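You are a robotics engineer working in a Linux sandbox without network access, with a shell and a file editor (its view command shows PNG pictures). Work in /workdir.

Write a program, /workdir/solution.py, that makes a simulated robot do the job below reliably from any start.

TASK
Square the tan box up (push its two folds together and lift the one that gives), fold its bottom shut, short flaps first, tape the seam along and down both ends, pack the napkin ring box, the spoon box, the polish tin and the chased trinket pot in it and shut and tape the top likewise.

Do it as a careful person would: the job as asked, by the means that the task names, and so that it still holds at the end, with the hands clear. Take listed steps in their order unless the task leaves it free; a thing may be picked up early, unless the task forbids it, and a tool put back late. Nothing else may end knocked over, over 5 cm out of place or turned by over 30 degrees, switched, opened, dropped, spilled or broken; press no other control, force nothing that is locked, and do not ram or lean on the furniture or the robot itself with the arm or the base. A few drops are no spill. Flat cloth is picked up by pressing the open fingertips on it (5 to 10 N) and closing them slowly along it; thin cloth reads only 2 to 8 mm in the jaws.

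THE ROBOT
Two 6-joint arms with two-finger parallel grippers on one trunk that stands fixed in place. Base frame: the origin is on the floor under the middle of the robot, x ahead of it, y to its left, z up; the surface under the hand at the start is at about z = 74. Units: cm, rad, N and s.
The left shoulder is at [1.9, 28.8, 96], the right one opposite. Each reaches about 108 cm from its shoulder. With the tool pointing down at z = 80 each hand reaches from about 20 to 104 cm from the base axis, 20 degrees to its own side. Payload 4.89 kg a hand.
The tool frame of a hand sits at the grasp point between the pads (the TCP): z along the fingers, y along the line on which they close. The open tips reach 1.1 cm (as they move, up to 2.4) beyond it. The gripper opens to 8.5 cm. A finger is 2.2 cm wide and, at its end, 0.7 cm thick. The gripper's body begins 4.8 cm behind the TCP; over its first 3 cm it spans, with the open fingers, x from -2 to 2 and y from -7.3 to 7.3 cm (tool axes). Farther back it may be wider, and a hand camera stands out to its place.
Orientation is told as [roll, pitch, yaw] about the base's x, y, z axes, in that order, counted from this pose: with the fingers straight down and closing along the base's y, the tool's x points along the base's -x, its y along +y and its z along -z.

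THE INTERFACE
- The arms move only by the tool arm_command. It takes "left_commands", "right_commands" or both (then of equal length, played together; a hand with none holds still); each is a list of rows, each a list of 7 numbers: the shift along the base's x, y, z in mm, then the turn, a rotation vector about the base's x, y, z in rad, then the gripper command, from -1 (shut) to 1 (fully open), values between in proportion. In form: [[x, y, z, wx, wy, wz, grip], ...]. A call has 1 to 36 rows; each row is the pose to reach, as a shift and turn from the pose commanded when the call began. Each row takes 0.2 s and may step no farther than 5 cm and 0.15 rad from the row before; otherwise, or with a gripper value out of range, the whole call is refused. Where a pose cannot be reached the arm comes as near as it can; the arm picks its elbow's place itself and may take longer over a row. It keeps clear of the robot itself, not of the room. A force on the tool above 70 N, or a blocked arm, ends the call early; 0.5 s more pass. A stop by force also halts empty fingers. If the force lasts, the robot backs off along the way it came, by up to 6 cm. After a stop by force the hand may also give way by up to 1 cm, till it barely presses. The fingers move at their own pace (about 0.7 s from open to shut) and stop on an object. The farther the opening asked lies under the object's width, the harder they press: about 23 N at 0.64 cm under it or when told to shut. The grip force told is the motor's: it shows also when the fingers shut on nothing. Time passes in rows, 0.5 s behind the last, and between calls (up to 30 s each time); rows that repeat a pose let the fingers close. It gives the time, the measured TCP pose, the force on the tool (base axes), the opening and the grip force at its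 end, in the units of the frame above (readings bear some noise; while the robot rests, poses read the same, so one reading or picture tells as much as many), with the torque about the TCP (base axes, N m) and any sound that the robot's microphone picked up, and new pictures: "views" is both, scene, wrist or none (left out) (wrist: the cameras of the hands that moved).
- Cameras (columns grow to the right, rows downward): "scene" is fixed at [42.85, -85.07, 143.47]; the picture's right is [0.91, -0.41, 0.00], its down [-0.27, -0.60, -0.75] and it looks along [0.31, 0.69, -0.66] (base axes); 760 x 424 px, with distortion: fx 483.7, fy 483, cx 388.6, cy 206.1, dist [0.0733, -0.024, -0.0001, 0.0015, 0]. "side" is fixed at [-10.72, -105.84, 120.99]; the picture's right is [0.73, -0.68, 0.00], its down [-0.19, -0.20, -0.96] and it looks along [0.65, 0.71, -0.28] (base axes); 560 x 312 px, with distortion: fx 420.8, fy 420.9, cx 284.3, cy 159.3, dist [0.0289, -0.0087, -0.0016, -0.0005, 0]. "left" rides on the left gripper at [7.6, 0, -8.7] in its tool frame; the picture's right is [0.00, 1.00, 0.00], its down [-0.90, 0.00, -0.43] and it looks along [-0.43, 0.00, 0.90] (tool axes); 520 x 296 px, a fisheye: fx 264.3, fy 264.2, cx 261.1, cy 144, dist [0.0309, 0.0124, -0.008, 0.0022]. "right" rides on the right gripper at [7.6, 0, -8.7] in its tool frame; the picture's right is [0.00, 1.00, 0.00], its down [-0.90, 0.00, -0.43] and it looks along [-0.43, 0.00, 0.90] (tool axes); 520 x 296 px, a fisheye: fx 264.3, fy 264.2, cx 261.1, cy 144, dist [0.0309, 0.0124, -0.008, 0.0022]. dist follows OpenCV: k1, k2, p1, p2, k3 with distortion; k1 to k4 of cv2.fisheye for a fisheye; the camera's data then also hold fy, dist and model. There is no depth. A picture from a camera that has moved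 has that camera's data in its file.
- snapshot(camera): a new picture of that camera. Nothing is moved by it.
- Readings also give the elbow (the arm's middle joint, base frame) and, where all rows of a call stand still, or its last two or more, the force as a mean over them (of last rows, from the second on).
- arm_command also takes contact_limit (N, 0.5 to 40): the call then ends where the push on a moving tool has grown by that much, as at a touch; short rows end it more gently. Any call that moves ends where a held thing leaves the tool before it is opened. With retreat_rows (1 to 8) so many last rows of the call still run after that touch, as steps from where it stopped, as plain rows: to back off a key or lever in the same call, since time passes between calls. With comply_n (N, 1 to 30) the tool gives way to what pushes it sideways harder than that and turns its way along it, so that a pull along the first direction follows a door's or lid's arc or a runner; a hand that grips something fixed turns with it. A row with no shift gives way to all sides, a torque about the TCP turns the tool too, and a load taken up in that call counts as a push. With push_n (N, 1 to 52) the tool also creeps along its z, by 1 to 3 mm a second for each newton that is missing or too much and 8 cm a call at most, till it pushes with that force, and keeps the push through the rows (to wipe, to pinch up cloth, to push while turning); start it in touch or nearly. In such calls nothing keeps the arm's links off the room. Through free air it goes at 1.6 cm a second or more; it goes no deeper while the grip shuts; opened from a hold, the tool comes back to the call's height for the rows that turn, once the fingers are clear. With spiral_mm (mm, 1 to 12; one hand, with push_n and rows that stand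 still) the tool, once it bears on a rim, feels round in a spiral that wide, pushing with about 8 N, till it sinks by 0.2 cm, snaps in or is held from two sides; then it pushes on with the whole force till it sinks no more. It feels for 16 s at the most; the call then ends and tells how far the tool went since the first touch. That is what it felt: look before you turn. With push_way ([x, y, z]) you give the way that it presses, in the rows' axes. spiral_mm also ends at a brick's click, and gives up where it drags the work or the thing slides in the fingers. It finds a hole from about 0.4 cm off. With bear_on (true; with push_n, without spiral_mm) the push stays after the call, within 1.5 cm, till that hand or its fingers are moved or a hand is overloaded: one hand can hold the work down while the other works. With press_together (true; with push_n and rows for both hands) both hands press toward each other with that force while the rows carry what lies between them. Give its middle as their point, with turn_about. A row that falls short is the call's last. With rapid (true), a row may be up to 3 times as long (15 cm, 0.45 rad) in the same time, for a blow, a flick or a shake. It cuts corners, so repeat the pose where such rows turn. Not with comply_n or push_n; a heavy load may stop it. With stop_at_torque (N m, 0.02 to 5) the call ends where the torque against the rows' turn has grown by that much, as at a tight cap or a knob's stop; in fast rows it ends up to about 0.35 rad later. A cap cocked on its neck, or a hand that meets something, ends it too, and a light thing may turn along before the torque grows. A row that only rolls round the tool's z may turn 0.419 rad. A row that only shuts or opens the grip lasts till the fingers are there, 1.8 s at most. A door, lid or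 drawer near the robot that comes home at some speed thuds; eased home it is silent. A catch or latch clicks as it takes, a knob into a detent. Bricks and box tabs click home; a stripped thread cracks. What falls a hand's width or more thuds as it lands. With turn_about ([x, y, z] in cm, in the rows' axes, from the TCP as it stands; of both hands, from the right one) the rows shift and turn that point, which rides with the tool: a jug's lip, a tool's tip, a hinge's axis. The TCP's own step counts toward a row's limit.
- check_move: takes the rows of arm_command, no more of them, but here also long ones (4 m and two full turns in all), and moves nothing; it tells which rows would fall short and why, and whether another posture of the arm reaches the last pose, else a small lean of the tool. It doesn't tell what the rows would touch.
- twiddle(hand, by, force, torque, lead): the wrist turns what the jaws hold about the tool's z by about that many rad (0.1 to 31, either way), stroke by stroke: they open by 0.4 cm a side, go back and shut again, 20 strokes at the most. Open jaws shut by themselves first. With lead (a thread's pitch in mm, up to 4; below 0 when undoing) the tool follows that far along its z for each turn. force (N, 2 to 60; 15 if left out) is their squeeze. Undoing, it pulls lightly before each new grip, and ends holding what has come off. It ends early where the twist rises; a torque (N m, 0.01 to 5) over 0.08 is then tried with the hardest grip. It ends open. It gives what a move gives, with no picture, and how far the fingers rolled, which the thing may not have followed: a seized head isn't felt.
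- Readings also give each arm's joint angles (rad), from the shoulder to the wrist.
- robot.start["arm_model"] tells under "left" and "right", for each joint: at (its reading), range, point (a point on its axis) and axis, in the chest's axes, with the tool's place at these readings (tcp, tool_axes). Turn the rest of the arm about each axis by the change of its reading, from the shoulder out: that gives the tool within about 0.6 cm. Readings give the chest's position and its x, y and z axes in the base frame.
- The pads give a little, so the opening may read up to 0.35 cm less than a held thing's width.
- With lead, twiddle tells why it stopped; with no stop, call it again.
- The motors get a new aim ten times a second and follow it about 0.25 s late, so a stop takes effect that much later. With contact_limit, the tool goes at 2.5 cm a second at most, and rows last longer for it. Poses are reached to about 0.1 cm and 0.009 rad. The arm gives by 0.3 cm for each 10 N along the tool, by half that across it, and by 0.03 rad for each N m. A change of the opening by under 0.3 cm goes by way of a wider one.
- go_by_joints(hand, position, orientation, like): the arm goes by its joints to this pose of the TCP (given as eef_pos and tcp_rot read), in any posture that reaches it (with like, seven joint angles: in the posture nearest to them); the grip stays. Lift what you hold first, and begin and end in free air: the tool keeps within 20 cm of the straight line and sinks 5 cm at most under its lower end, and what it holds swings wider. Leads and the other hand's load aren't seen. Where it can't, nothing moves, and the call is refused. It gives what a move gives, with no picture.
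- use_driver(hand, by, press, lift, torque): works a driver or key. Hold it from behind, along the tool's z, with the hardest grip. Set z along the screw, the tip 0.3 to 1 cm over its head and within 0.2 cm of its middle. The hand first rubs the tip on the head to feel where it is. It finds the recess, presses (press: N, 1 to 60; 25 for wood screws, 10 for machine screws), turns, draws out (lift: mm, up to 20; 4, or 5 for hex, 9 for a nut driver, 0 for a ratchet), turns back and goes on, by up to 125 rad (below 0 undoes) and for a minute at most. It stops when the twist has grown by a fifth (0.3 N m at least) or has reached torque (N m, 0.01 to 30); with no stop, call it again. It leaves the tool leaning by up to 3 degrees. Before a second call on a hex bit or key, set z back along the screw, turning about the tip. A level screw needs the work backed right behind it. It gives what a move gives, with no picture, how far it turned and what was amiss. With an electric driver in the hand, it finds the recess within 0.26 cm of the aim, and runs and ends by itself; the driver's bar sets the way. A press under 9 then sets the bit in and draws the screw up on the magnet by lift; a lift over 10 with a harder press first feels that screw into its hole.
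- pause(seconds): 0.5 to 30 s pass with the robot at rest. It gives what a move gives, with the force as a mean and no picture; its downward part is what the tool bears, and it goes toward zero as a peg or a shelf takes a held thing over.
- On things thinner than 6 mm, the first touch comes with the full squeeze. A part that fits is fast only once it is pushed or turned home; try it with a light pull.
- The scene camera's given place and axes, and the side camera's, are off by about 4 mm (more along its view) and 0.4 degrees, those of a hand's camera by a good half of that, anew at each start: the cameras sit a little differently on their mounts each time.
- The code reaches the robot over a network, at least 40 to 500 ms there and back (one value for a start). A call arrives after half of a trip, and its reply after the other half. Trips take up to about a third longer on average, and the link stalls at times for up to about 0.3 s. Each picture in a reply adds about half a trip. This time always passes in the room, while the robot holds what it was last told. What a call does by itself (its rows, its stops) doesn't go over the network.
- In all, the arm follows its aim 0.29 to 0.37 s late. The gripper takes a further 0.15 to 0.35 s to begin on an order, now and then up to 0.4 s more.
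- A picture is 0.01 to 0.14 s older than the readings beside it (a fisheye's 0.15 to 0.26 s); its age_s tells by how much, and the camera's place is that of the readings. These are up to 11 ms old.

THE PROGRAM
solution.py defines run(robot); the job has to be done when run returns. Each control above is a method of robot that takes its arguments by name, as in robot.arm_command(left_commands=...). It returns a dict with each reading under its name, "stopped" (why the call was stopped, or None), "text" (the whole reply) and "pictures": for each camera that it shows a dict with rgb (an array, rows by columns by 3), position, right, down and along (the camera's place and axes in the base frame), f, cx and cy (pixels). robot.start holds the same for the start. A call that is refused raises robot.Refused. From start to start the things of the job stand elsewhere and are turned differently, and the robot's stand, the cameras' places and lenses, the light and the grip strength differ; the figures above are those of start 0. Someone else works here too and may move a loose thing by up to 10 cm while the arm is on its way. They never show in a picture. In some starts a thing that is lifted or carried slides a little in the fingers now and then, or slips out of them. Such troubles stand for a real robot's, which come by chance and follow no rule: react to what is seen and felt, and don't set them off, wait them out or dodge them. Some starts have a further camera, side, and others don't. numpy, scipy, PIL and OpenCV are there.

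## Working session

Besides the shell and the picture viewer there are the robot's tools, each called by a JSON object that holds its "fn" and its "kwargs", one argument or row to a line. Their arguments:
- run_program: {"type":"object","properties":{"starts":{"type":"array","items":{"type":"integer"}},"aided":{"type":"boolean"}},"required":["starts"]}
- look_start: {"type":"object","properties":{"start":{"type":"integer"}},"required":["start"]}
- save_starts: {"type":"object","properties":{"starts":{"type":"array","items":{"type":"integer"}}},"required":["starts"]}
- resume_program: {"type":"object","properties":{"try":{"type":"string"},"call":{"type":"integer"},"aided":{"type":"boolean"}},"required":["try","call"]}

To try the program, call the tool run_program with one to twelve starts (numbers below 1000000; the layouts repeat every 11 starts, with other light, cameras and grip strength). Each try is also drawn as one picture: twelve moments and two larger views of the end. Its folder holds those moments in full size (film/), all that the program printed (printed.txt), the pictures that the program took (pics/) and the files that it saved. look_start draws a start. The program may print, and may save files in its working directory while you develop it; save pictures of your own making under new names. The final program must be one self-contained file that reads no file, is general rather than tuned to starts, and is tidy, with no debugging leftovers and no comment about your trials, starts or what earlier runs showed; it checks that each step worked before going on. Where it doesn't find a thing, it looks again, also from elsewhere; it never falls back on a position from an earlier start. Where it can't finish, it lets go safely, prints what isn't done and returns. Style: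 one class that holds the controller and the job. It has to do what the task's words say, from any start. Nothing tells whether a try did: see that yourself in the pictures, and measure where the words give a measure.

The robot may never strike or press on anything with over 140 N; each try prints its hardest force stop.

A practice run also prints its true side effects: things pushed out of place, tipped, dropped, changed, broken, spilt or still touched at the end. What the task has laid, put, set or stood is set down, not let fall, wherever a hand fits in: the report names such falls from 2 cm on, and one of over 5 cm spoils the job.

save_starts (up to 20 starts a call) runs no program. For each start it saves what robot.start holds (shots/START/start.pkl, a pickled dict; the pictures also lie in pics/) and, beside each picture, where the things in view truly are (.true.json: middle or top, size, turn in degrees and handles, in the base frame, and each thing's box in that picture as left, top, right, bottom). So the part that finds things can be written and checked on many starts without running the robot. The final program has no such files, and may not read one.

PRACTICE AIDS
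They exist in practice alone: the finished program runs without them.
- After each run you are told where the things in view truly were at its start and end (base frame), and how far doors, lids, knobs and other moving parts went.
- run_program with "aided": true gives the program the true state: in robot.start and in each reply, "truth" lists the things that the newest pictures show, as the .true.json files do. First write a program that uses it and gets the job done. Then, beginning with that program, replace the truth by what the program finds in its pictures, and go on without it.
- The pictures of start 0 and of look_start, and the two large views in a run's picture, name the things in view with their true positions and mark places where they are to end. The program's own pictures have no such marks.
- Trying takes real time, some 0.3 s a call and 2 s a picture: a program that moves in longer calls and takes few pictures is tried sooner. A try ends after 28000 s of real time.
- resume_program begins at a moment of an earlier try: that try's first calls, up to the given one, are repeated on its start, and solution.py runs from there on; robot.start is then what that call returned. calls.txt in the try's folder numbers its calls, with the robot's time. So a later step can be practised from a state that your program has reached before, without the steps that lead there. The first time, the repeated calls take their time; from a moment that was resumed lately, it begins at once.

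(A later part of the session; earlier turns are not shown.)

View /workdir/dev/m.png

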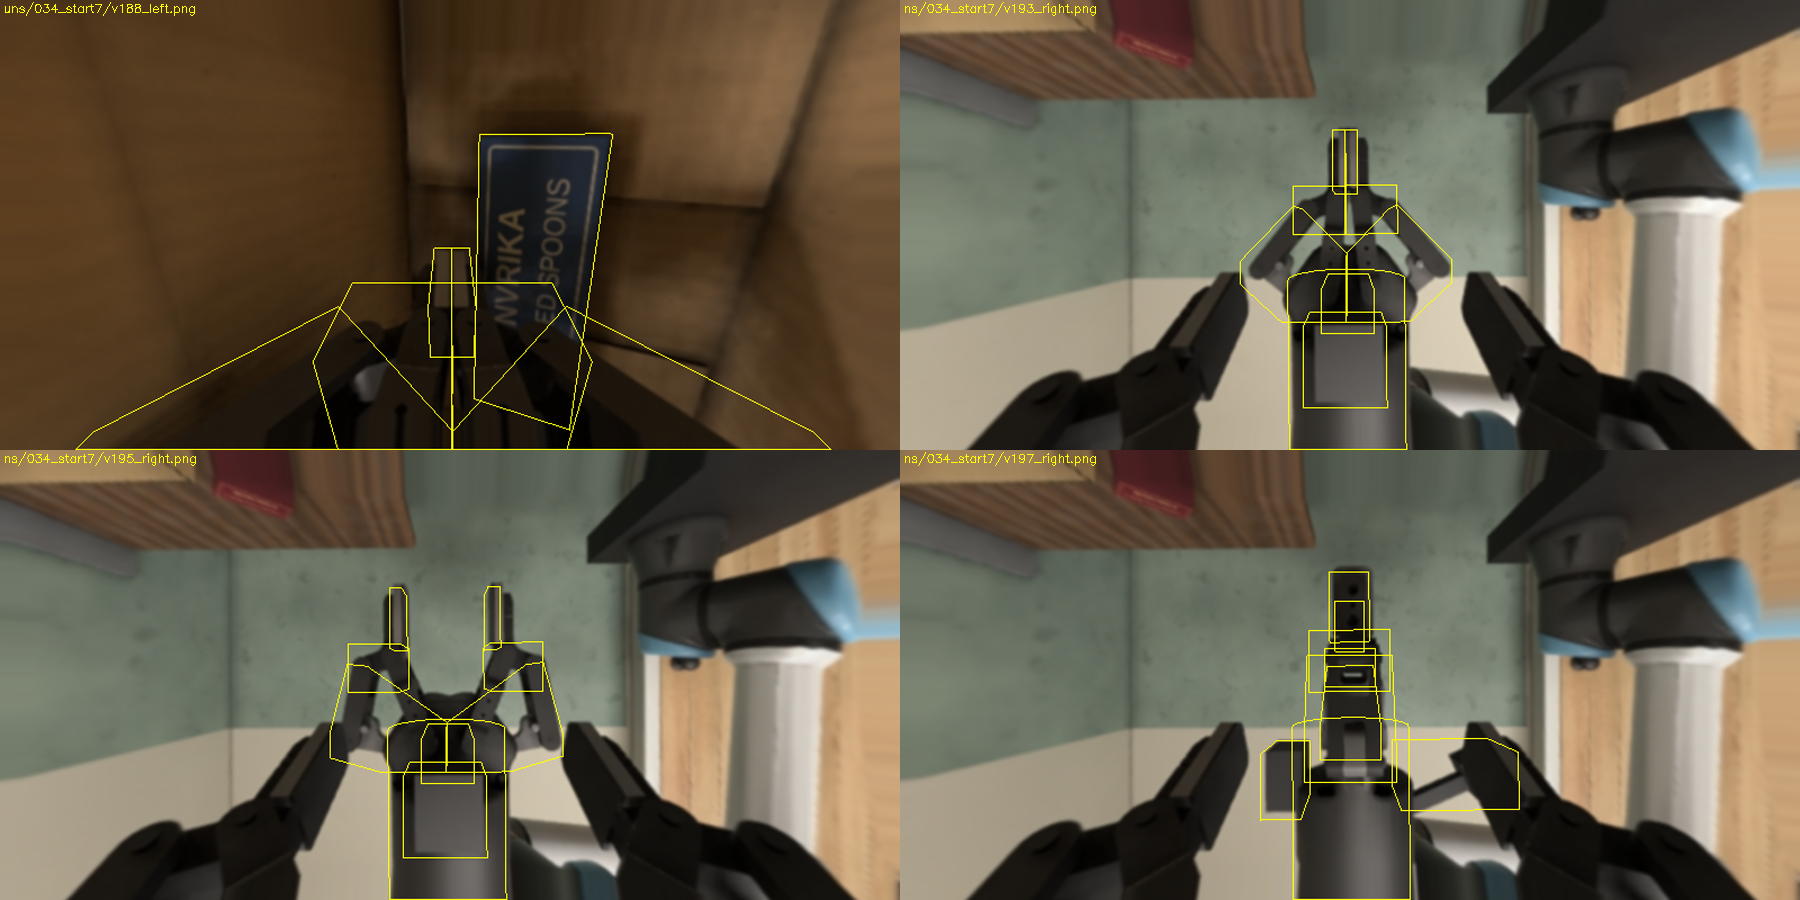

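```bash
cd /workdir && wc -l src/*.py dev/*.py && cat src/a_head.py
```

```text
  385 src/a_head.py
  903 src/b_job.py
   63 src/c_dev.py
    9 dev/build.py
   39 dev/col.py
   17 dev/col2.py
   51 dev/dry.py
   12 dev/ed.py
   25 dev/lay.py
   15 dev/mont.py
   14 dev/off.py
   49 dev/tp.py
 1582 total
"""Squares up a flat carton, tapes its bottom, packs four things in it and tapes its top.

Lengths are in cm, angles in degrees and forces in N, in the base frame. A shape is a list
of convex parts, each given by its corners; a place is [x, y, yaw, ...] on the table.
"""
import re
from collections import namedtuple
from functools import lru_cache, partial
from itertools import combinations, product

import cv2
import numpy as np
from scipy.optimize import minimize
from scipy.spatial import ConvexHull
from scipy.spatial.transform import Rotation

Pose = namedtuple("Pose", "at axes gap")
View = namedtuple("View", "eye axes colours light free")

X, Y, Z = np.eye(3)
DOWN = np.diag([-1.0, 1.0, -1.0])
LEFT, RIGHT = "left", "right"
SIDE = {LEFT: 1, RIGHT: -1}
TABLE = 74.0
OPEN = 8.5
GIVE = 0.033
CAMERA = np.array([7.6, 0, -8.7])
FOCAL, WIDTH, HEIGHT = 264.0, 800, 400
UPPER_ARM, FOREARM = 42.5, 39.2
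JOINT_LOW = np.array([-2.9, -1.6, 0.3, -1.08, 0.3, -2.98])
JOINT_HIGH = np.array([2.9, 1.9, 2.8, 4.7, 2.84, 2.98])
CELL = 0.5
GRID = np.dstack(np.mgrid[45:125:CELL, -95:65:CELL])

# The carton: half its length and width between the middles of its walls, and its card.
HALF_LONG, HALF_WIDE, WALL, FLAP, CARD = 11.18, 7.65, 11.2, 7.55, 0.35
HALF_TUBE = WALL / 2 + FLAP
HIGH_RIM, LOW_RIM, FLOOR = WALL + FLAP, WALL + 0.15, 2 * CARD
FLAT = 2.0

# The tape gun as it lies: x from the middle of its handle to the roller, z up.
GUN_HEIGHT = 2.9
GUN_GRIP = np.array([4.4, 0.0, 0.4, 44.0])
GUN_TWIST = 0.00042
GUN_ROLL = np.array([12.95, 2.8, 0])
GUN_ROLLER = np.array([23.5, -3.3, 0])
ROLLER_RADIUS, TAPE_TAIL = 1.2, 5.5
TAPING_PLACE = np.array([0.0, -4.0, 52.0])

BOX, GUN, LEAFLET = "tan box", "tape gun", "leaflet"
NAPKIN, SPOON, TIN, POT = "napkin ring box", "spoon box", "polish tin", "chased trinket pot"
SIZE = {NAPKIN: (10.0, 4.8, 4.4), SPOON: (12.5, 4.4, 2.6), TIN: (5.4, 5.4, 3.0), POT: (5.4, 5.4, 3.8)}
ROUND = (TIN, POT)
COLOUR = {NAPKIN: "red", SPOON: "blue", TIN: "tin", POT: "metal"}
PACKING_PITCH = {NAPKIN: -8, SPOON: -8, TIN: 20, POT: 20}
APPROACH = 9.0


def unit(vector):
    return vector / np.linalg.norm(vector)


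def turn(axis, angle):
    return cv2.Rodrigues(axis * np.radians(angle))[0]


def sin(angle):
    return np.sin(np.radians(angle))


def cos(angle):
    return np.cos(np.radians(angle))


def ramp(value, zero, one):
    return np.clip((value - zero) / (one - zero), 0, 1)


def point(place, height=0.0):
    """The point at a height over a place on the table."""
    return np.array([place[0], place[1], TABLE + height])


def block(*spans):
    return np.array(list(product(*spans)), float)


def drum(radius, *heights):
    return np.array([[radius * cos(a), radius * sin(a), z] for a in range(0, 360, 15) for z in heights])


def placed(parts, place):
    axes, origin = turn(Z, place[2]), point(place)
    return [part @ axes.T + origin for part in parts]


def carried(parts, pose):
    return [part @ pose.axes.T + pose.at for part in parts]


def sheet(start, end, half):
    """A piece of card from one line to another; half is half of such a line."""
    out = unit(np.cross(end - start, half)) * CARD / 2
    return np.array([edge + i * half + j * out for edge in (start, end) for i in (-1, 1) for j in (-1, 1)])


def tube_shape(place):
    """The carton lying on a long wall; place[3] is how far its end walls have risen."""
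    rise = 2 * HALF_WIDE * (Z * sin(place[3]) - Y * cos(place[3]))
    left, right = (Y * side * HALF_LONG + Z * CARD / 2 for side in (1, -1))
    layer = Z * CARD * max(cos(place[3]), 0)
    walls = ((left, right), (right, right + rise), (left + layer, left + rise + layer),
             (left + rise + layer, right + rise + layer))
    return placed([sheet(*wall, X * HALF_TUBE) for wall in walls], place)


def box_shape(place, rim):
    """The standing carton; place[3:] is its skew and the folds of its left, right, far and near flap."""
    across = turn(Z, place[3]) @ X
    body = block((-1, 1), (-1, 1), (0, 1)) @ [across * (HALF_WIDE + CARD / 2), Y * (HALF_LONG + CARD / 2), Z * rim]
    parts = [body]
    ends = [(Y * side, HALF_LONG, across * (HALF_WIDE - CARD), rim - CARD) for side in (1, -1)]
    sides = [(across * side, HALF_WIDE, Y * (HALF_LONG - CARD / 2), rim) for side in (1, -1)]
    for (out, offset, half, height), fold in zip(ends + sides, place[4:]):
        hinge = out * offset + Z * height
        parts.append(sheet(hinge, hinge + FLAP * (Z * cos(fold) - out * sin(fold)), half))
    return placed(parts, place)


def item_parts(name):
    length, width, height = SIZE[name]
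    if name in ROUND:
        return [drum(width / 2, 0, height)]
    return [block((-length / 2, length / 2), (-width / 2, width / 2), (0, height))]


def item_face(name):
    """What shows of an item: the pot's side mirrors the table, so only its lid does."""
    if name == POT:
        return [np.vstack([drum(2.65, 3.25), drum(1.5, 3.8)])]
    return [drum(2.7, 0.4, 3.0)] if name == TIN else item_parts(name)


def gun_blue():
    return [block((-6, 7.2), (-1.1, 1.1), (-1.5, 1.5)), drum(3.7, 2.5) + GUN_ROLL]


def gun_parts():
    return gun_blue()[:1] + [drum(5.5, -2.4, 2.4) + GUN_ROLL, block((7, 24.7), (-4.5, 0), (-2.9, 2.9))]


def lying_gun(parts, place):
    return placed([part + Z * GUN_HEIGHT for part in parts], place)


def held_gun(parts, pose, grip):
    """The gun in a hand; grip is the TCP's place in the gun's frame and the fingers' pitch toward the roller."""
    return carried([(part - grip[:3]) @ facing(180, -grip[3]) for part in parts], pose)


def leaflet_parts():
    return [np.vstack([block((-9.7, 9.7), (-21, 21), (0,)), block((0,), (-21, 21), (26.5,))])]


def leaflet_foot():
    return [np.vstack([block((-9.7,), (-21, 21), (0,)), block((-7.5,), (-21, 21), (6,))])]


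def tip_reach(gap):
    """How far the fingertips stand beyond the TCP."""
    return float(np.interp(gap, [0, 2, 4, 6, 7.5, 8.5], [2.42, 2.38, 2.2, 1.87, 1.47, 1.1]))


def hand_parts(gap):
    """The gripper in its tool frame: pads, links and knuckles, then the body, its plug and the camera."""
    tip, inner = tip_reach(gap), gap / 2
    swing = 39 - 5.2 * gap
    knuckle = block((-2, 2), (0, 3.8 + 3.17 * cos(swing)), np.array([-9, -7.6]) + 3.17 * sin(swing))
    finger = [block((-1.1, 1.1), (inner, inner + 0.75), (tip - 3.8, tip)),
              block((-1.9, 1.9), (inner, inner + 3.1), (tip - 6.5, tip - 3.6)),
              np.vstack([knuckle, block((-2, 2), (inner + 3.1,), (tip - 4.8,)), block((-2, 2), (0, 3.8), (-9.3,))])]
    body = [drum(3.8, -22, -7), block((-5.4, -3), (-2, 2), (-12.3, -8.4)), block((3, 10), (-2, 2), (-11.8, -8.4))]
    return finger + [part * [1, -1, 1] for part in finger] + body


def project(view, points):
    local = (points - view.eye) @ view.axes
    return FOCAL * local[..., :2] / np.maximum(local[..., 2:], 0.5) + (WIDTH / 2, HEIGHT / 2)


def outline(view, parts, grow=0):
    """The mask of the pixels that a shape covers."""
    mask = np.zeros((HEIGHT, WIDTH), np.uint8)
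    for part in parts:
        cv2.fillConvexPoly(mask, cv2.convexHull(np.int32(project(view, part) * 16)), 1, shift=4)
    return cv2.dilate(mask, np.ones((2 * grow + 1,) * 2, np.uint8)) if grow else mask


def sample(view, image, points):
    """The values of an image at an array of points, zero outside it."""
    pixels = np.float32(project(view, points))
    values = cv2.remap(np.float32(image), pixels.reshape(-1, *pixels.shape[-2:]), None, cv2.INTER_LINEAR)
    return values.reshape(points.shape[:-1] + image.shape[2:])


def level(height):
    """The grid over the table, at a height."""
    return np.dstack([GRID, np.full(GRID.shape[:2], TABLE + height)])


def disc_mean(image, inner, outer):
    """The mean of a map of the grid over a ring around each cell."""
    cells = int(outer / CELL)
    radius = np.hypot(*np.mgrid[-cells:cells + 1, -cells:cells + 1]) * CELL
    kernel = np.float32((radius >= inner) & (radius <= outer))
    return cv2.filter2D(image, -1, kernel / kernel.sum())


def straightened(picture):
    """A fisheye picture as a pinhole camera would take it, and the mask of its valid pixels."""
    lens = np.array([[picture["f"], 0, picture["cx"]], [0, picture["fy"], picture["cy"]], [0, 0, 1]])
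    pinhole = np.array([[FOCAL, 0, WIDTH / 2], [0, FOCAL, HEIGHT / 2], [0, 0, 1]])
    maps = cv2.fisheye.initUndistortRectifyMap(lens, np.array(picture["dist"], float), np.eye(3), pinhole,
                                               (WIDTH, HEIGHT), cv2.CV_32F)
    rgb = cv2.GaussianBlur(np.float32(picture["rgb"]), (0, 0), 0.9)
    valid = cv2.remap(np.ones(rgb.shape[:2], np.uint8), *maps, cv2.INTER_NEAREST)
    return cv2.remap(rgb, *maps, cv2.INTER_LINEAR, borderMode=cv2.BORDER_REPLICATE), valid


def colour_classes(tint):
    """How much each pixel looks like each material; tint is log red/green, blue/green and light over the wood's."""
    red, blue, light = np.moveaxis(tint, -1, 0)
    warm, cool = red + blue / 2, blue - red / 2
    not_wood = ramp(warm, -0.025, -0.075)
    green = ramp(warm, -0.25, -0.45) * ramp(blue, 0.1, 0)
    cream = ramp(warm, -0.08, -0.16) * ramp(light, 0.3, 0.55)
    return {"wood": ramp(abs(warm), 0.09, 0.05) * ramp(abs(cool), 0.3, 0.22),
            "card": not_wood * ramp(cool, 0.12, 0.02) * ramp(red, -0.3, -0.2),
            "orange": ramp(cool, -0.25, -0.45),
            "red": ramp(warm, 0.1, 0.3),
            "blue": ramp(blue, 0.2, 0.36) * ramp(red, -0.2, -0.34),
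            "green": green,
            "tin": np.maximum(green, cream),
            "metal": ramp(warm, -0.04, -0.1) * ramp(cool, 0, 0.08),
            "paper": not_wood * ramp(light, -0.4, 0)}


def evidence(view, colour, hidden=()):
    """An image that is 1 where the colour is, -1 where it is not and 0 where something else may hide it."""
    return (2 * view.colours[colour] - 1) * (view.free > outline(view, hidden, 2))


def blob(proofs, height, inner, outer):
    """Where over the table the evidence best fills a disc at a height, with little in a ring around it."""
    votes = [sample(view, proof, level(height)) for view, proof in proofs]
    filled = np.float32(np.clip(np.sum(votes, axis=0) / np.maximum(np.count_nonzero(votes, axis=0), 1), 0, 1))
    score = disc_mean(filled, 0, inner) - disc_mean(filled, outer, outer + 1.5)
    return GRID[np.unravel_index(score.argmax(), score.shape)]


def fit(proofs, shape, guesses, steps):
    """The parameters at which a shape best covers the evidence in some views; a step of 0 fixes one."""
    steps = np.array(steps, float)
    basis = np.diag(steps)[steps > 0]

    def cost(shift, origin):
        parts = shape(origin + shift @ basis)
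        masks = [outline(view, parts) for view, _ in proofs]
        return -sum(cv2.mean(proof, mask)[0] * cv2.countNonZero(mask) for (_, proof), mask in zip(proofs, masks))

    def descend(origin, scale, tolerance):
        simplex = np.vstack([np.zeros(len(basis)), np.eye(len(basis)) * scale])
        found = minimize(cost, simplex[0], (origin,), "Nelder-Mead",
                         options={"initial_simplex": simplex, "xatol": tolerance, "fatol": np.inf})
        return found.fun, origin + found.x @ basis

    best = min((descend(np.array(guess, float), 1, 0.2) for guess in guesses), key=lambda found: found[0])[1]
    for scale in (-0.6, 0.3):
        best = descend(best, scale, 0.02)[1]
    return best


def contrast(proofs, parts):
    """How well a shape stands out in the evidence, from 0 to 1: its inside against the band around it."""
    inside, around = [], []
    for view, proof in proofs:
        mask = outline(view, parts)
        inside.append(proof[(mask > 0) & (proof != 0)])
        around.append(proof[(outline(view, parts, 7) > outline(view, parts, 2)) & (proof != 0)])
    inside, around = np.concatenate(inside), np.concatenate(around)
    return (inside.mean() - around.mean()) / 2 if min(len(inside), len(around)) > 60 else 0.0


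def skin(parts, spacing):
    """Points along the edges and face diagonals of a shape."""
    points = []
    for part in parts:
        for triangle in ConvexHull(part).simplices:
            for a, b in combinations(part[np.sort(triangle)], 2):
                points.append(np.linspace(a, b, 2 + int(np.linalg.norm(a - b) / spacing)))
    return np.unique(np.vstack(points).round(2), axis=0)


@lru_cache(maxsize=None)
def hand_skin(gap):
    return skin(hand_parts(gap), 3.0)


def faces(parts):
    return [ConvexHull(part).equations for part in parts]


def clearance(points, solids):
    """The least distance of points from convex solids, each given by its faces; below 0 inside."""
    return min((np.min(np.max(points @ solid[:, :3].T + solid[:, 3], axis=1)) for solid in solids), default=np.inf)


def facing(yaw, pitch=0.0, roll=0.0):
    """Tool axes with the camera looking along yaw, and the fingers swung from straight down that way by pitch."""
    return turn(Z, yaw) @ turn(X, roll) @ turn(Y, -pitch) @ DOWN


def shifted(pose, shift, gap=None):
    return Pose(pose.at + shift, pose.axes, pose.gap if gap is None else gap)


def raised(way, height):
    return {hand: shifted(pose, Z * height) for hand, pose in way.items()}


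def touching(axes, gap, spot, normal=Z):
    """The pose in which the fingertips just touch a surface around a spot."""
    stand_off = 1.1 * abs(axes[:, 0] @ normal) + (gap / 2 + 0.7) * abs(axes[:, 1] @ normal)
    return Pose(spot + normal * stand_off - axes[:, 2] * tip_reach(gap), axes, gap)


def lookout(eye, yaw, pitch):
    axes = facing(yaw, pitch)
    return Pose(np.array(eye, float) - axes @ CAMERA, axes, OPEN)


def arm_joints(hand, pose):
    """The six joint angles (rad) for a pose, those of the left arm mirrored; None if it is out of reach."""
    mirror = np.diag([1.0, -SIDE[hand], 1.0])
    across, closing, along = (mirror @ pose.axes @ mirror).T
    wrist = mirror @ pose.at - 24.2 * along - (6, -42, 96)
    pan = np.arctan2(wrist[1], wrist[0]) - np.arcsin(13.4 / max(np.hypot(*wrist[:2]), 13.4))
    out = np.array([np.cos(pan), np.sin(pan), 0])
    tilt = np.arctan2(-along @ out, -along[2])
    link = np.cos(tilt) * out - np.sin(tilt) * Z
    far, high = (wrist - 10 * link) @ out, wrist[2] - 10 * link[2]
    bend = (far ** 2 + high ** 2 - UPPER_ARM ** 2 - FOREARM ** 2) / (2 * UPPER_ARM * FOREARM)
    if abs(bend) > 1:
        return None
    elbow = np.arccos(bend)
    lift = np.arctan2(far, high) - np.arctan2(FOREARM * np.sin(elbow), UPPER_ARM + FOREARM * bend)
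    nod = (lift + elbow - tilt + 1.335) % (2 * np.pi) - 1.335
    return np.array([pan, lift, elbow, nod, np.arccos(along[1] * out[0] - along[0] * out[1]),
                     np.arctan2(closing @ link, -across @ link)])


def reaches(hand, *poses):
    for pose in poses:
        joints = arm_joints(hand, pose)
        if joints is None or np.any(joints < JOINT_LOW) or np.any(joints > JOINT_HIGH):
            return False
    return True


def sweep(hand, start, end):
    """The motion between two poses as a function of 0..1, and its angle; it rolls the way that the wrist can."""
    axis = np.cross(start.axes[:, 2], end.axes[:, 2]) + 1e-12
    swing = np.degrees(np.arctan2(np.linalg.norm(axis), start.axes[:, 2] @ end.axes[:, 2]))
    rest = (turn(unit(axis), swing) @ start.axes).T @ end.axes
    roll = np.degrees(np.arctan2(rest[1, 0], rest[0, 0]))

    def between(part):
        axes = turn(unit(axis), swing * part) @ start.axes @ turn(Z, roll * part)
        return Pose(start.at + (end.at - start.at) * part, axes, end.gap)

    if abs(roll) > 3:
        joints = [arm_joints(hand, between(part)) for part in np.linspace(0, 1, 9)]
        wrist = [angles[5] for angles in joints if angles is not None] or [0.0]
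        roll -= SIDE[hand] * np.degrees(wrist[-1] - np.unwrap(wrist)[-1])
    return between, np.hypot(swing, roll)
```

```bash
cd /workdir && sed -n 1,450p src/b_job.py
```

```text
class Packer:
    """Drives both arms through the job. A step that goes wrong raises RuntimeError and is tried again."""

    def __init__(self, robot):
        self.robot = robot
        self.reading = robot.start
        self.aim = {hand: self.measured(hand) for hand in SIDE}
        self.held = {}
        self.heard = ""
        self.wood = {}
        self.place = {}
        self.shape = {}
        self.table = None
        self.bench = None
        self.rim = None
        self.gun_home = None
        self.grip = GUN_GRIP
        self.packed = []

    # Moving

    def measured(self, hand):
        axes = Rotation.from_euler("xyz", self.reading[hand + "_tcp_rot"]).as_matrix() @ DOWN
        return Pose(np.array(self.reading[hand + "_eef_pos"], float), axes, self.reading[hand + "_finger_gap"])

    def force(self, hand):
        return np.array(self.reading.get(hand + "_mean force", self.reading[hand + "_wrist_force"]), float)

    def settle(self, *hands):
        """Takes the measured poses as the commanded ones."""
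        for hand in hands:
            self.aim[hand] = self.measured(hand)._replace(gap=self.aim[hand].gap)

    def rows(self, ways, step, spin):
        """Cuts ways, each a pose for one or both hands, into rows of at most step cm and spin degrees."""
        now = {hand: self.aim[hand] for hand in SIDE if any(hand in way for way in ways)}
        rows = []
        for way in ways:
            goal = {**now, **way}
            sweeps = {hand: sweep(hand, now[hand], goal[hand]) for hand in now}
            count = max(max(np.linalg.norm(goal[hand].at - now[hand].at) / step, sweeps[hand][1] / spin) for hand in now)
            for part in np.linspace(0, 1, int(count) + 2)[1:]:
                rows.append({hand: sweeps[hand][0](part) for hand in now})
            now = goal
        return rows

    def command(self, hand, pose):
        aim = self.aim[hand]
        rotation = Rotation.from_matrix(pose.axes @ aim.axes.T).as_rotvec()
        return [float(value) for value in (*(pose.at - aim.at) * 10, *rotation, min(2 * pose.gap / OPEN - 1, 1))]

    def move(self, *ways, step=4.5, spin=8.0, hold=0, touch=None):
        """Takes the hands through the ways. With touch (N) it ends at a contact, and then returns True."""
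        rows = self.rows(ways, step, spin)
        rows += rows[-1:] * hold
        while rows:
            batch = rows[:36]
            call = {hand + "_commands": [self.command(hand, row[hand]) for row in batch] for hand in batch[0]}
            self.reading = self.robot.arm_command(**call, **({"contact_limit": touch} if touch else {}))
            self.aim.update(batch[-1])
            text, stopped = self.reading["text"], self.reading["stopped"]
            self.heard += " ".join(re.findall(r"heard:.*", text))
            if not stopped and "short by" not in text:
                rows = rows[len(batch):]
                continue
            self.settle(*SIDE)
            if not stopped:
                raise RuntimeError("a pose is out of reach")
            if "as much as was asked" in stopped:
                return True
            if "held thing left" not in stopped:
                raise RuntimeError("a hand ran into something")
            self.check_hold()
            rows = rows[int(re.search(r"row (\d+)", stopped).group(1)) - 1:]
        return False

    def check_hold(self):
        for hand, name in list(self.held.items()):
            if self.measured(hand).gap < 1.5:
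                del self.held[hand]
                raise RuntimeError(f"the {name} is not in the fingers")

    def ceiling(self):
        """A height of the TCP at which the hands pass over everything that they work on."""
        return max(part[:, 2].max() for part in self.shape.get(BOX, [Z[None] * TABLE])) + 9

    def travel(self, way, **options):
        """Takes the hands up, across and down to a way."""
        def lifted(hand, pose):
            high = shifted(pose, Z * max(self.ceiling() - pose.at[2], 0))
            inward = unit(np.array([6, 42 * SIDE[hand], high.at[2]]) - high.at)
            nearer = (shifted(high, inward * back) for back in range(0, 20, 2))
            return next((choice for choice in nearer if reaches(hand, choice)), high)

        self.move({hand: lifted(hand, self.aim[hand]) for hand in way},
                  {hand: lifted(hand, pose) for hand, pose in way.items()}, way, **options)

    def press(self, way, force):
        """Lets the fingertips bear down with about that force from poses in which they just touch."""
        self.move(raised(way, -force * GIVE * 0.8), step=0.5, hold=3)
        self.bear(way, force)

    def bear(self, hands, force):
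        for _ in range(5):
            missing = {hand: force - self.force(hand)[2] for hand in hands}
            if max(map(abs, missing.values())) < force / 4:
                return
            self.move({hand: shifted(self.aim[hand], -Z * np.clip(missing[hand] * GIVE, -0.5, 0.6)) for hand in hands},
                      step=0.5, hold=3)
        if min(self.force(hand)[2] for hand in hands) < force / 3:
            raise RuntimeError("the fingers do not bear on the card")

    # Seeing

    def look(self, *hands):
        self.settle(*hands)
        return [self.view(hand) for hand in hands]

    def view(self, hand):
        picture = self.robot.snapshot(camera=hand)["pictures"][hand]
        rgb, valid = straightened(picture)
        log = np.log(rgb + 3)
        tint = np.dstack([log[..., 0] - log[..., 1], log[..., 2] - log[..., 1], log.mean(axis=2)])
        axes = np.column_stack([picture[key] for key in ("right", "down", "along")])
        view = View(np.array(picture["position"], float), axes, None, tint[..., 2], valid)
        if hand not in self.wood:
            spots = level(0)[40:100:2, 70:250:2]
            seen = sample(view, tint, spots)[sample(view, valid, spots) > 0.99]
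            self.wood[hand] = np.median(seen, axis=0)
            for _ in range(4):
                distance = np.linalg.norm((seen - self.wood[hand])[:, :2], axis=1)
                self.wood[hand] = np.median(seen[distance <= np.median(distance)], axis=0)
        pose = self.measured(hand)
        fingers = outline(view, carried(hand_parts(pose.gap)[:6], pose), 5)
        return view._replace(colours=colour_classes(tint - self.wood[hand]), free=np.uint8(valid > fingers))

    def others(self, *names):
        return [part for name, parts in self.shape.items() if name not in names for part in parts]

    def proofs(self, views, colour, *names):
        """The evidence for a colour, blanked where known things other than the named ones are."""
        return [(view, evidence(view, colour, self.others(*names))) for view in views]

    def note(self, name, place):
        place = self.place[name] = np.array(place, float)
        if name == BOX:
            self.shape[name] = box_shape(place, self.rim) if self.rim else tube_shape(place)
        elif name == GUN:
            self.shape[name] = lying_gun(gun_parts(), place)
        else:
            self.shape[name] = placed(leaflet_parts() if name == LEAFLET else item_parts(name), place)

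    def match(self, name, proofs, shape, guesses, steps, least=0.55):
        """Fits a thing to the evidence and notes its place if it stands out there."""
        place = fit(proofs, shape, guesses, steps)
        found = contrast(proofs, shape(place)) > least
        if found:
            self.note(name, place)
        return found

    def see_gun(self, views):
        roll = blob(self.proofs(views, "orange", GUN), 5, 6, 9)
        guesses = [[*(roll - (turn(Z, yaw) @ GUN_ROLL)[:2]), yaw] for yaw in range(-180, 180, 20)]
        return self.match(GUN, self.proofs(views, "blue", GUN), lambda place: lying_gun(gun_blue(), place),
                          guesses, [1, 1, 5])

    def see_leaflet(self, views):
        proofs = self.proofs(views, "paper", LEAFLET)
        places = [[x, y, 0] for x in range(100, 126, 4) for y in range(-50, 21, 10)]
        best = max(places, key=lambda place: contrast(proofs, placed(leaflet_foot(), place)))
        return self.match(LEAFLET, proofs, lambda place: placed(leaflet_foot(), place), [best], [1.5, 3, 4], 0.4)

    def see_flat_carton(self, views):
        """Finds the flat carton; the slots between its flaps lie nearer to the fold that stays down."""
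        proofs = self.proofs(views, "card", BOX)
        middle = blob(proofs, 1, 13, 24)
        guesses = [[*(middle + (turn(Z, yaw) @ Y)[:2] * HALF_WIDE), yaw, FLAT] for yaw in range(-75, 90, 30)]
        if not self.match(BOX, proofs, tube_shape, guesses, [2, 2, 8, 0], 0.8):
            return False

        def slot_depth(place):
            spots = placed([block(np.r_[-12:-6:0.5, 6.5:12.5:0.5], np.arange(-5.5, -2.4, 0.1), (1.1,))], place)[0]
            profiles = [sample(view, view.light, spots.reshape(24, -1, 3)).mean(axis=0) for view in views]
            return sum(np.median(profile) - profile.min() for profile in profiles)

        x, y, yaw, _ = self.place[BOX]
        turned = [x + 2 * HALF_WIDE * sin(yaw), y - 2 * HALF_WIDE * cos(yaw), yaw % 360 - 180, FLAT]
        self.note(BOX, max([x, y, (yaw + 180) % 360 - 180, FLAT], turned, key=slot_depth))
        return True

    def see_box(self, views):
        """Finds the opened carton again, lying or standing, within a hand's width of where it was."""
        proofs = self.proofs(views, "card", BOX, LEAFLET, *self.packed)
        proofs = [(view, proof * (outline(view, [part for name in self.packed for part in self.shape[name]], 3) == 0))
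                  for view, proof in proofs]
        shape = (lambda place: box_shape(place, self.rim)) if self.rim else tube_shape
        known = self.place[BOX]
        rough = fit(proofs, shape, [known], [3, 3, 6] + [0] * (len(known) - 3))
        folds = [0 if fold > 70 else 5 for fold in known[4:]]
        skew = 8 if not self.rim else 3 if self.rim > LOW_RIM and known[6] < 70 else 0
        return self.match(BOX, proofs, shape, [rough], [0.6, 0.6, 2, skew] + folds, 0.75)

    def see_item(self, name, views, near=None):
        """Finds an item anywhere in the views, or near a place."""
        proofs = self.proofs(views, COLOUR[name], name, *([] if name == POT and near is None else [BOX]))
        length, _, height = SIZE[name]
        if near is None:
            spot = blob(proofs, 0.75 * height, length / 2 - 0.4, length / 2 + 1.5)
            guesses = [[*spot, yaw] for yaw in ([0] if name in ROUND else [0, 45, 90, 135])]
        else:
            guesses = [near]
        return self.match(name, proofs, lambda place: placed(item_face(name), place), guesses,
                          [1, 1, 0 if name in ROUND else 12], 0.55 if near is None else 0.3)

    def search(self, name, see, ways):
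        """Looks from each of the ways in turn until see finds the thing."""
        for way in ways:
            self.travel(way, hold=2)
            if see(self.look(*way)):
                return
        raise RuntimeError(f"the {name} is not to be seen")

    def overviews(self, *hands):
        """Ways from which the hands see their halves of the table."""
        eyes = {LEFT: [(42, 16, 125), (50, 34, 120), (36, -2, 128)], RIGHT: [(42, -42, 125), (50, -58, 120), (36, -46, 128)]}
        return [{hand: lookout(eyes[hand][index], 0, 18) for hand in hands} for index in range(3)]

    def box_views(self):
        """Ways from which both hands see the box obliquely."""
        middle = point(self.place[BOX], 48)
        return [{hand: lookout(middle - turn(Z, -side * yaw) @ X * distance, -side * yaw, pitch)
                 for hand, side in SIDE.items()} for yaw, distance, pitch in ((55, 33, 26), (40, 38, 29), (70, 30, 22))]

    def find_box(self):
        self.search(BOX, self.see_box, self.box_views())

    def find_item(self, name):
        self.search(name, lambda views: self.see_item(name, views), self.overviews(LEFT))

    def survey(self):
        """Finds the things and the bare table, and picks the place to work at."""
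        for way in self.overviews(LEFT, RIGHT):
            self.travel(way, hold=2)
            views = self.look(LEFT, RIGHT)
            if GUN not in self.place:
                self.see_gun(views[1:])
            if BOX not in self.place:
                self.see_flat_carton(views)
            if LEAFLET not in self.place:
                self.see_leaflet(views)
            for name in SIZE:
                if name not in self.place:
                    self.see_item(name, views[:1])
            missing = [name for name in (GUN, BOX, *SIZE) if name not in self.place]
            if not missing:
                break
        else:
            raise RuntimeError(f"the {missing[0]} is not to be seen")
        wood = [np.maximum(view.colours["wood"], outline(view, self.others(BOX), 3)) * view.free for view in views]
        bare = np.max([sample(view, np.maximum(seen, view.colours["card"] * view.free), level(0))
                       for view, seen in zip(views, wood)], axis=0)
        self.table = np.uint8(cv2.medianBlur(np.uint8(bare * 255), 9) > 127)
        edge = np.median(GRID[self.table[:, 70:250].argmax(axis=0), 0, 0])
        self.gun_home = self.place[GUN]
        beside_gun = max(part[:, 1].max() for part in self.shape[GUN]) + 31
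        self.bench = np.array([max(73.0, edge + 13), max(-7.0, beside_gun), 0.0])

    # Handling the items

    def grip_pose(self, name, place, yaw, pitch, roll):
        """The pose for taking an item, with the fingers a little apart from it."""
        _, width, height = SIZE[name]
        axes = facing(place[2] + yaw, pitch, roll)
        foot = max(height - 2.3, 0.7) if name != POT else 0.8
        pose = touching(axes, width, point(place, foot))
        contact = (foot + min(height, 3.2 if name == POT else height)) / 2
        pad = pose.at + axes[:, 2] * (TABLE + contact - pose.at[2]) / axes[2, 2]
        return shifted(pose, point(place, contact) - pad, width + 2)

    def grip_room(self, name, place, grip, solids):
        """The room around the hand as it comes down to an item with a grip; below 0 if there is none."""
        pose = self.grip_pose(name, place, *grip)
        poses = [shifted(pose, -pose.axes[:, 2] * back) for back in (0, 4, APPROACH)]
        if not reaches(LEFT, *poses, shifted(pose, Z * 3)):
            return -1.0
        points = np.vstack([carried([hand_skin(round(pose.gap, 1))], each)[0] for each in poses])
        return min(clearance(points, solids), 4 * (points[:, 2].min() - TABLE))

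    def choose_grip(self, name, place, solids, packing):
        """The best (yaw, pitch, roll) for an item, or None. To go into the box the hand needs a certain pitch."""
        yaws = range(0, 360, 20) if name in ROUND else (0, 180)
        if packing:
            grips = product(yaws, [PACKING_PITCH[name]], [0])
        else:
            grips = product(yaws, range(-45, 46, 15) if name in ROUND else range(-50, 41, 5), (0, -8, 8, -15, 15))

        def cost(grip):
            joints = arm_joints(LEFT, self.grip_pose(name, place, *grip))
            return np.inf if joints is None else abs(grip[1]) + 4 * abs(grip[2]) + 4 * abs(joints[5])

        grips = [grip for grip in sorted(grips, key=cost) if cost(grip) < np.inf]
        for room in (1.0,) if packing else (1.0, 0.2):
            for grip in grips:
                if self.grip_room(name, place, grip, solids) > room:
                    return grip
        return None

    def pick(self, name, packing):
        """Takes an item with the left hand, after a last look from close by, and returns the grip."""
        for _ in range(4):
            grip = self.choose_grip(name, self.place[name], faces(self.others(name)), packing)
            if grip is None:
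                raise RuntimeError(f"there is no way to take the {name}")
            planned = self.grip_pose(name, self.place[name], *grip)
            yaw = self.place[name][2]
            self.travel({LEFT: shifted(planned, -planned.axes[:, 2] * APPROACH)}, hold=2)
            if not self.see_item(name, self.look(LEFT)):
                self.find_item(name)
                continue
            self.place[name][2] = yaw + (self.place[name][2] - yaw + 90) % 180 - 90
            pose = self.grip_pose(name, self.place[name], *grip)
            if np.linalg.norm(pose.at - planned.at) > 1.8 or abs(self.place[name][2] - yaw) > 10:
                continue
            self.move({LEFT: shifted(pose, -pose.axes[:, 2] * 4.5)})
            if self.move({LEFT: pose}, step=0.5, touch=6):
                continue
            self.move({LEFT: pose._replace(gap=0)}, hold=2)
            if 2 < self.measured(LEFT).gap < SIZE[name][1] + 0.6:
                self.held[LEFT] = name
                self.move({LEFT: shifted(pose, Z * 2, 0)}, step=1)
                return grip
            self.move({LEFT: pose}, hold=1)
        raise RuntimeError(f"the fingers miss the {name}")

    def set_down(self, pose):
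        """Lowers the item in the left hand until it stands, about at a pose, and lets go of it."""
        self.move({LEFT: shifted(pose, Z * 1.5, 0)}, step=1.5, hold=1)
        self.check_hold()
        self.move({LEFT: shifted(pose, -Z * 1.0, 0)}, step=0.2, touch=3)
        del self.held[LEFT]
        self.move({LEFT: self.aim[LEFT]._replace(gap=self.measured(LEFT).gap + 1.0)}, hold=2)

    def drag_path(self):
        """Places of the flat carton on its way to the bench, turning when that keeps it clearest."""
        start = self.place[BOX]
        ends = [place[:2] - (turn(Z, place[2]) @ Y)[:2] * HALF_WIDE for place in (start, self.bench)]

        def path(lag):
            places = []
            for part in np.linspace(0, 1, 13):
                yaw = start[2] * (1 - part ** lag)
                middle = ends[0] + (ends[1] - ends[0]) * part
                places.append([*(middle + (turn(Z, yaw) @ Y)[:2] * HALF_WIDE), yaw, FLAT])
            return places

        solids = faces(self.others(BOX, *SIZE))
        rim = skin([block((-HALF_TUBE, HALF_TUBE), (-26, 11), (0.2, 0.8))], 1.5)
        return max(map(path, (1, 2, 4, 0.6)),
                   key=lambda places: min(2, clearance(np.vstack([placed([rim], p)[0] for p in places[1:]]), solids)))

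    def work_zone(self):
        """The solids that the items have to keep out of, and those that will be in the way of packing."""
        zone = placed([block((-15, 15), (-30, 18), (0, 5))], self.bench)
        if not self.rim:
            zone += [np.vstack(tube_shape(place)) for place in self.drag_path()]
        return faces(zone), faces(placed([block((-9, 9), (-12.5, 12.5), (0, LOW_RIM + FLAP))], self.bench))

    def lies_well(self, name, place, zone, box):
        """Whether an item at a place is out of the way and can be taken from there into the box."""
        points = placed([skin(item_parts(name), 2.0)], place)[0]
        return (clearance(points * (1, 1, 0) + Z * (TABLE + 0.5), zone) > 1.5
                and self.choose_grip(name, place, box + faces(self.others(name, BOX)), True) is not None)

    def parking_places(self, name, zone, box):
        """Free places for an item, the best first."""
        free = self.table.copy()
        for part in self.others(name):
            cv2.fillConvexPoly(free, cv2.convexHull(np.int32((part[:, 1::-1] - GRID[0, 0, ::-1]) / CELL)), 0)
        room = cv2.distanceTransform(free, cv2.DIST_L2, 5) * CELL
        length, width, _ = SIZE[name]
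        now = self.place[name]
        choices = []
        for x, y, yaw in product(range(62, 94, 2), range(12, 48, 2), [0] if name in ROUND else range(-90, 91, 30)):
            place = np.array([x, y, now[2] + yaw])
            spine = placed([np.outer(np.linspace(-0.5, 0.5, 5), X * (length - width))], place)[0]
            around = room[tuple(np.int32((spine[:, :2] - GRID[0, 0]) / CELL).T)].min() - width / 2
            if around > 2:
                choices.append((np.hypot(*(place - now)[:2]) + abs(yaw) / 15 - 8 * min(around, 4.5), tuple(place)))
        return (np.array(place) for _, place in sorted(choices)
                if self.lies_well(name, np.array(place), zone, box)
                and self.lies_well(name, place + np.array([0.8, -0.8, 0]), zone, box))

    def park(self, name):
        """Moves an item to where it is out of the way and within easy reach."""
        grip = self.pick(name, False)
        solids = faces(self.others(name))
        places = (place for place in self.parking_places(name, *self.work_zone())
                  if self.grip_room(name, place, grip, solids) > 0.8)
        place = next(places, self.place[name])
        start, pose = self.aim[LEFT], self.grip_pose(name, place, *grip)
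        lifts = (shifted(start, Z * 4.5), shifted(start, -start.axes[:, 2] * 5))
        self.move({LEFT: lifts[0] if reaches(LEFT, lifts[0]) else lifts[1]}, {LEFT: shifted(pose, Z * 6.5, 0)}, step=2.5)
        self.set_down(pose)
        self.note(name, place)
        self.move({LEFT: shifted(self.aim[LEFT], -pose.axes[:, 2] * APPROACH)}, step=2.5)

    def clear_bench(self):
        """Parks the items that lie in the carton's way, the leftmost first."""
        zone, box = self.work_zone()
        for _ in range(2 * len(SIZE)):
            astray = [name for name in SIZE if not self.lies_well(name, self.place[name], zone, box)]
            if not astray:
                return
            self.park(max(astray, key=lambda name: self.place[name][1]))
        raise RuntimeError("there is no room for the items")

    # Squaring the carton up

    def find_flat_carton(self):
        self.search(BOX, self.see_flat_carton, self.overviews(LEFT, RIGHT))

    def draw_carton_in(self):
        """Slides the flat carton to the bench under two fingertips, its folds to the left and right."""
        for _ in range(5):
            self.find_flat_carton()
            off = self.place[BOX][:3] - self.bench
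            if np.hypot(*off[:2]) < 1.5 and abs(off[2]) < 4:
                return
            self.clear_bench()
            places = [place for place in self.drag_path() if abs(place[2] - off[2]) < 75]
            ways = [{} for _ in places]
            for hand, side in SIDE.items():
                spot = turn(Z, np.clip(off[2], -35, 35) - off[2]) @ Y * side * 10.5 - Y * HALF_WIDE + Z * 1.1
                for pitch in range(20, 61, 5):
                    axes = facing(-side * 45, pitch) @ turn(Z, -side * 90)
                    poses = [touching(axes, 0, placed([spot], place)[0]) for place in places]
                    if reaches(hand, shifted(poses[0], Z * 8), *poses):
                        break
                for way, pose in zip(ways, poses):
                    way[hand] = pose
            self.travel(raised(ways[0], 1.5))
            self.press(ways[0], 10)
            sunk = {hand: self.aim[hand].at - ways[0][hand].at for hand in SIDE}
            self.move(*({hand: shifted(way[hand], sunk[hand]) for hand in SIDE} for way in ways), step=1.2)
            self.move(raised(self.aim, 3), step=1)
        raise RuntimeError("the carton does not slide into place")

    def wall_pusher(self, angle, squeeze=0.0):
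```

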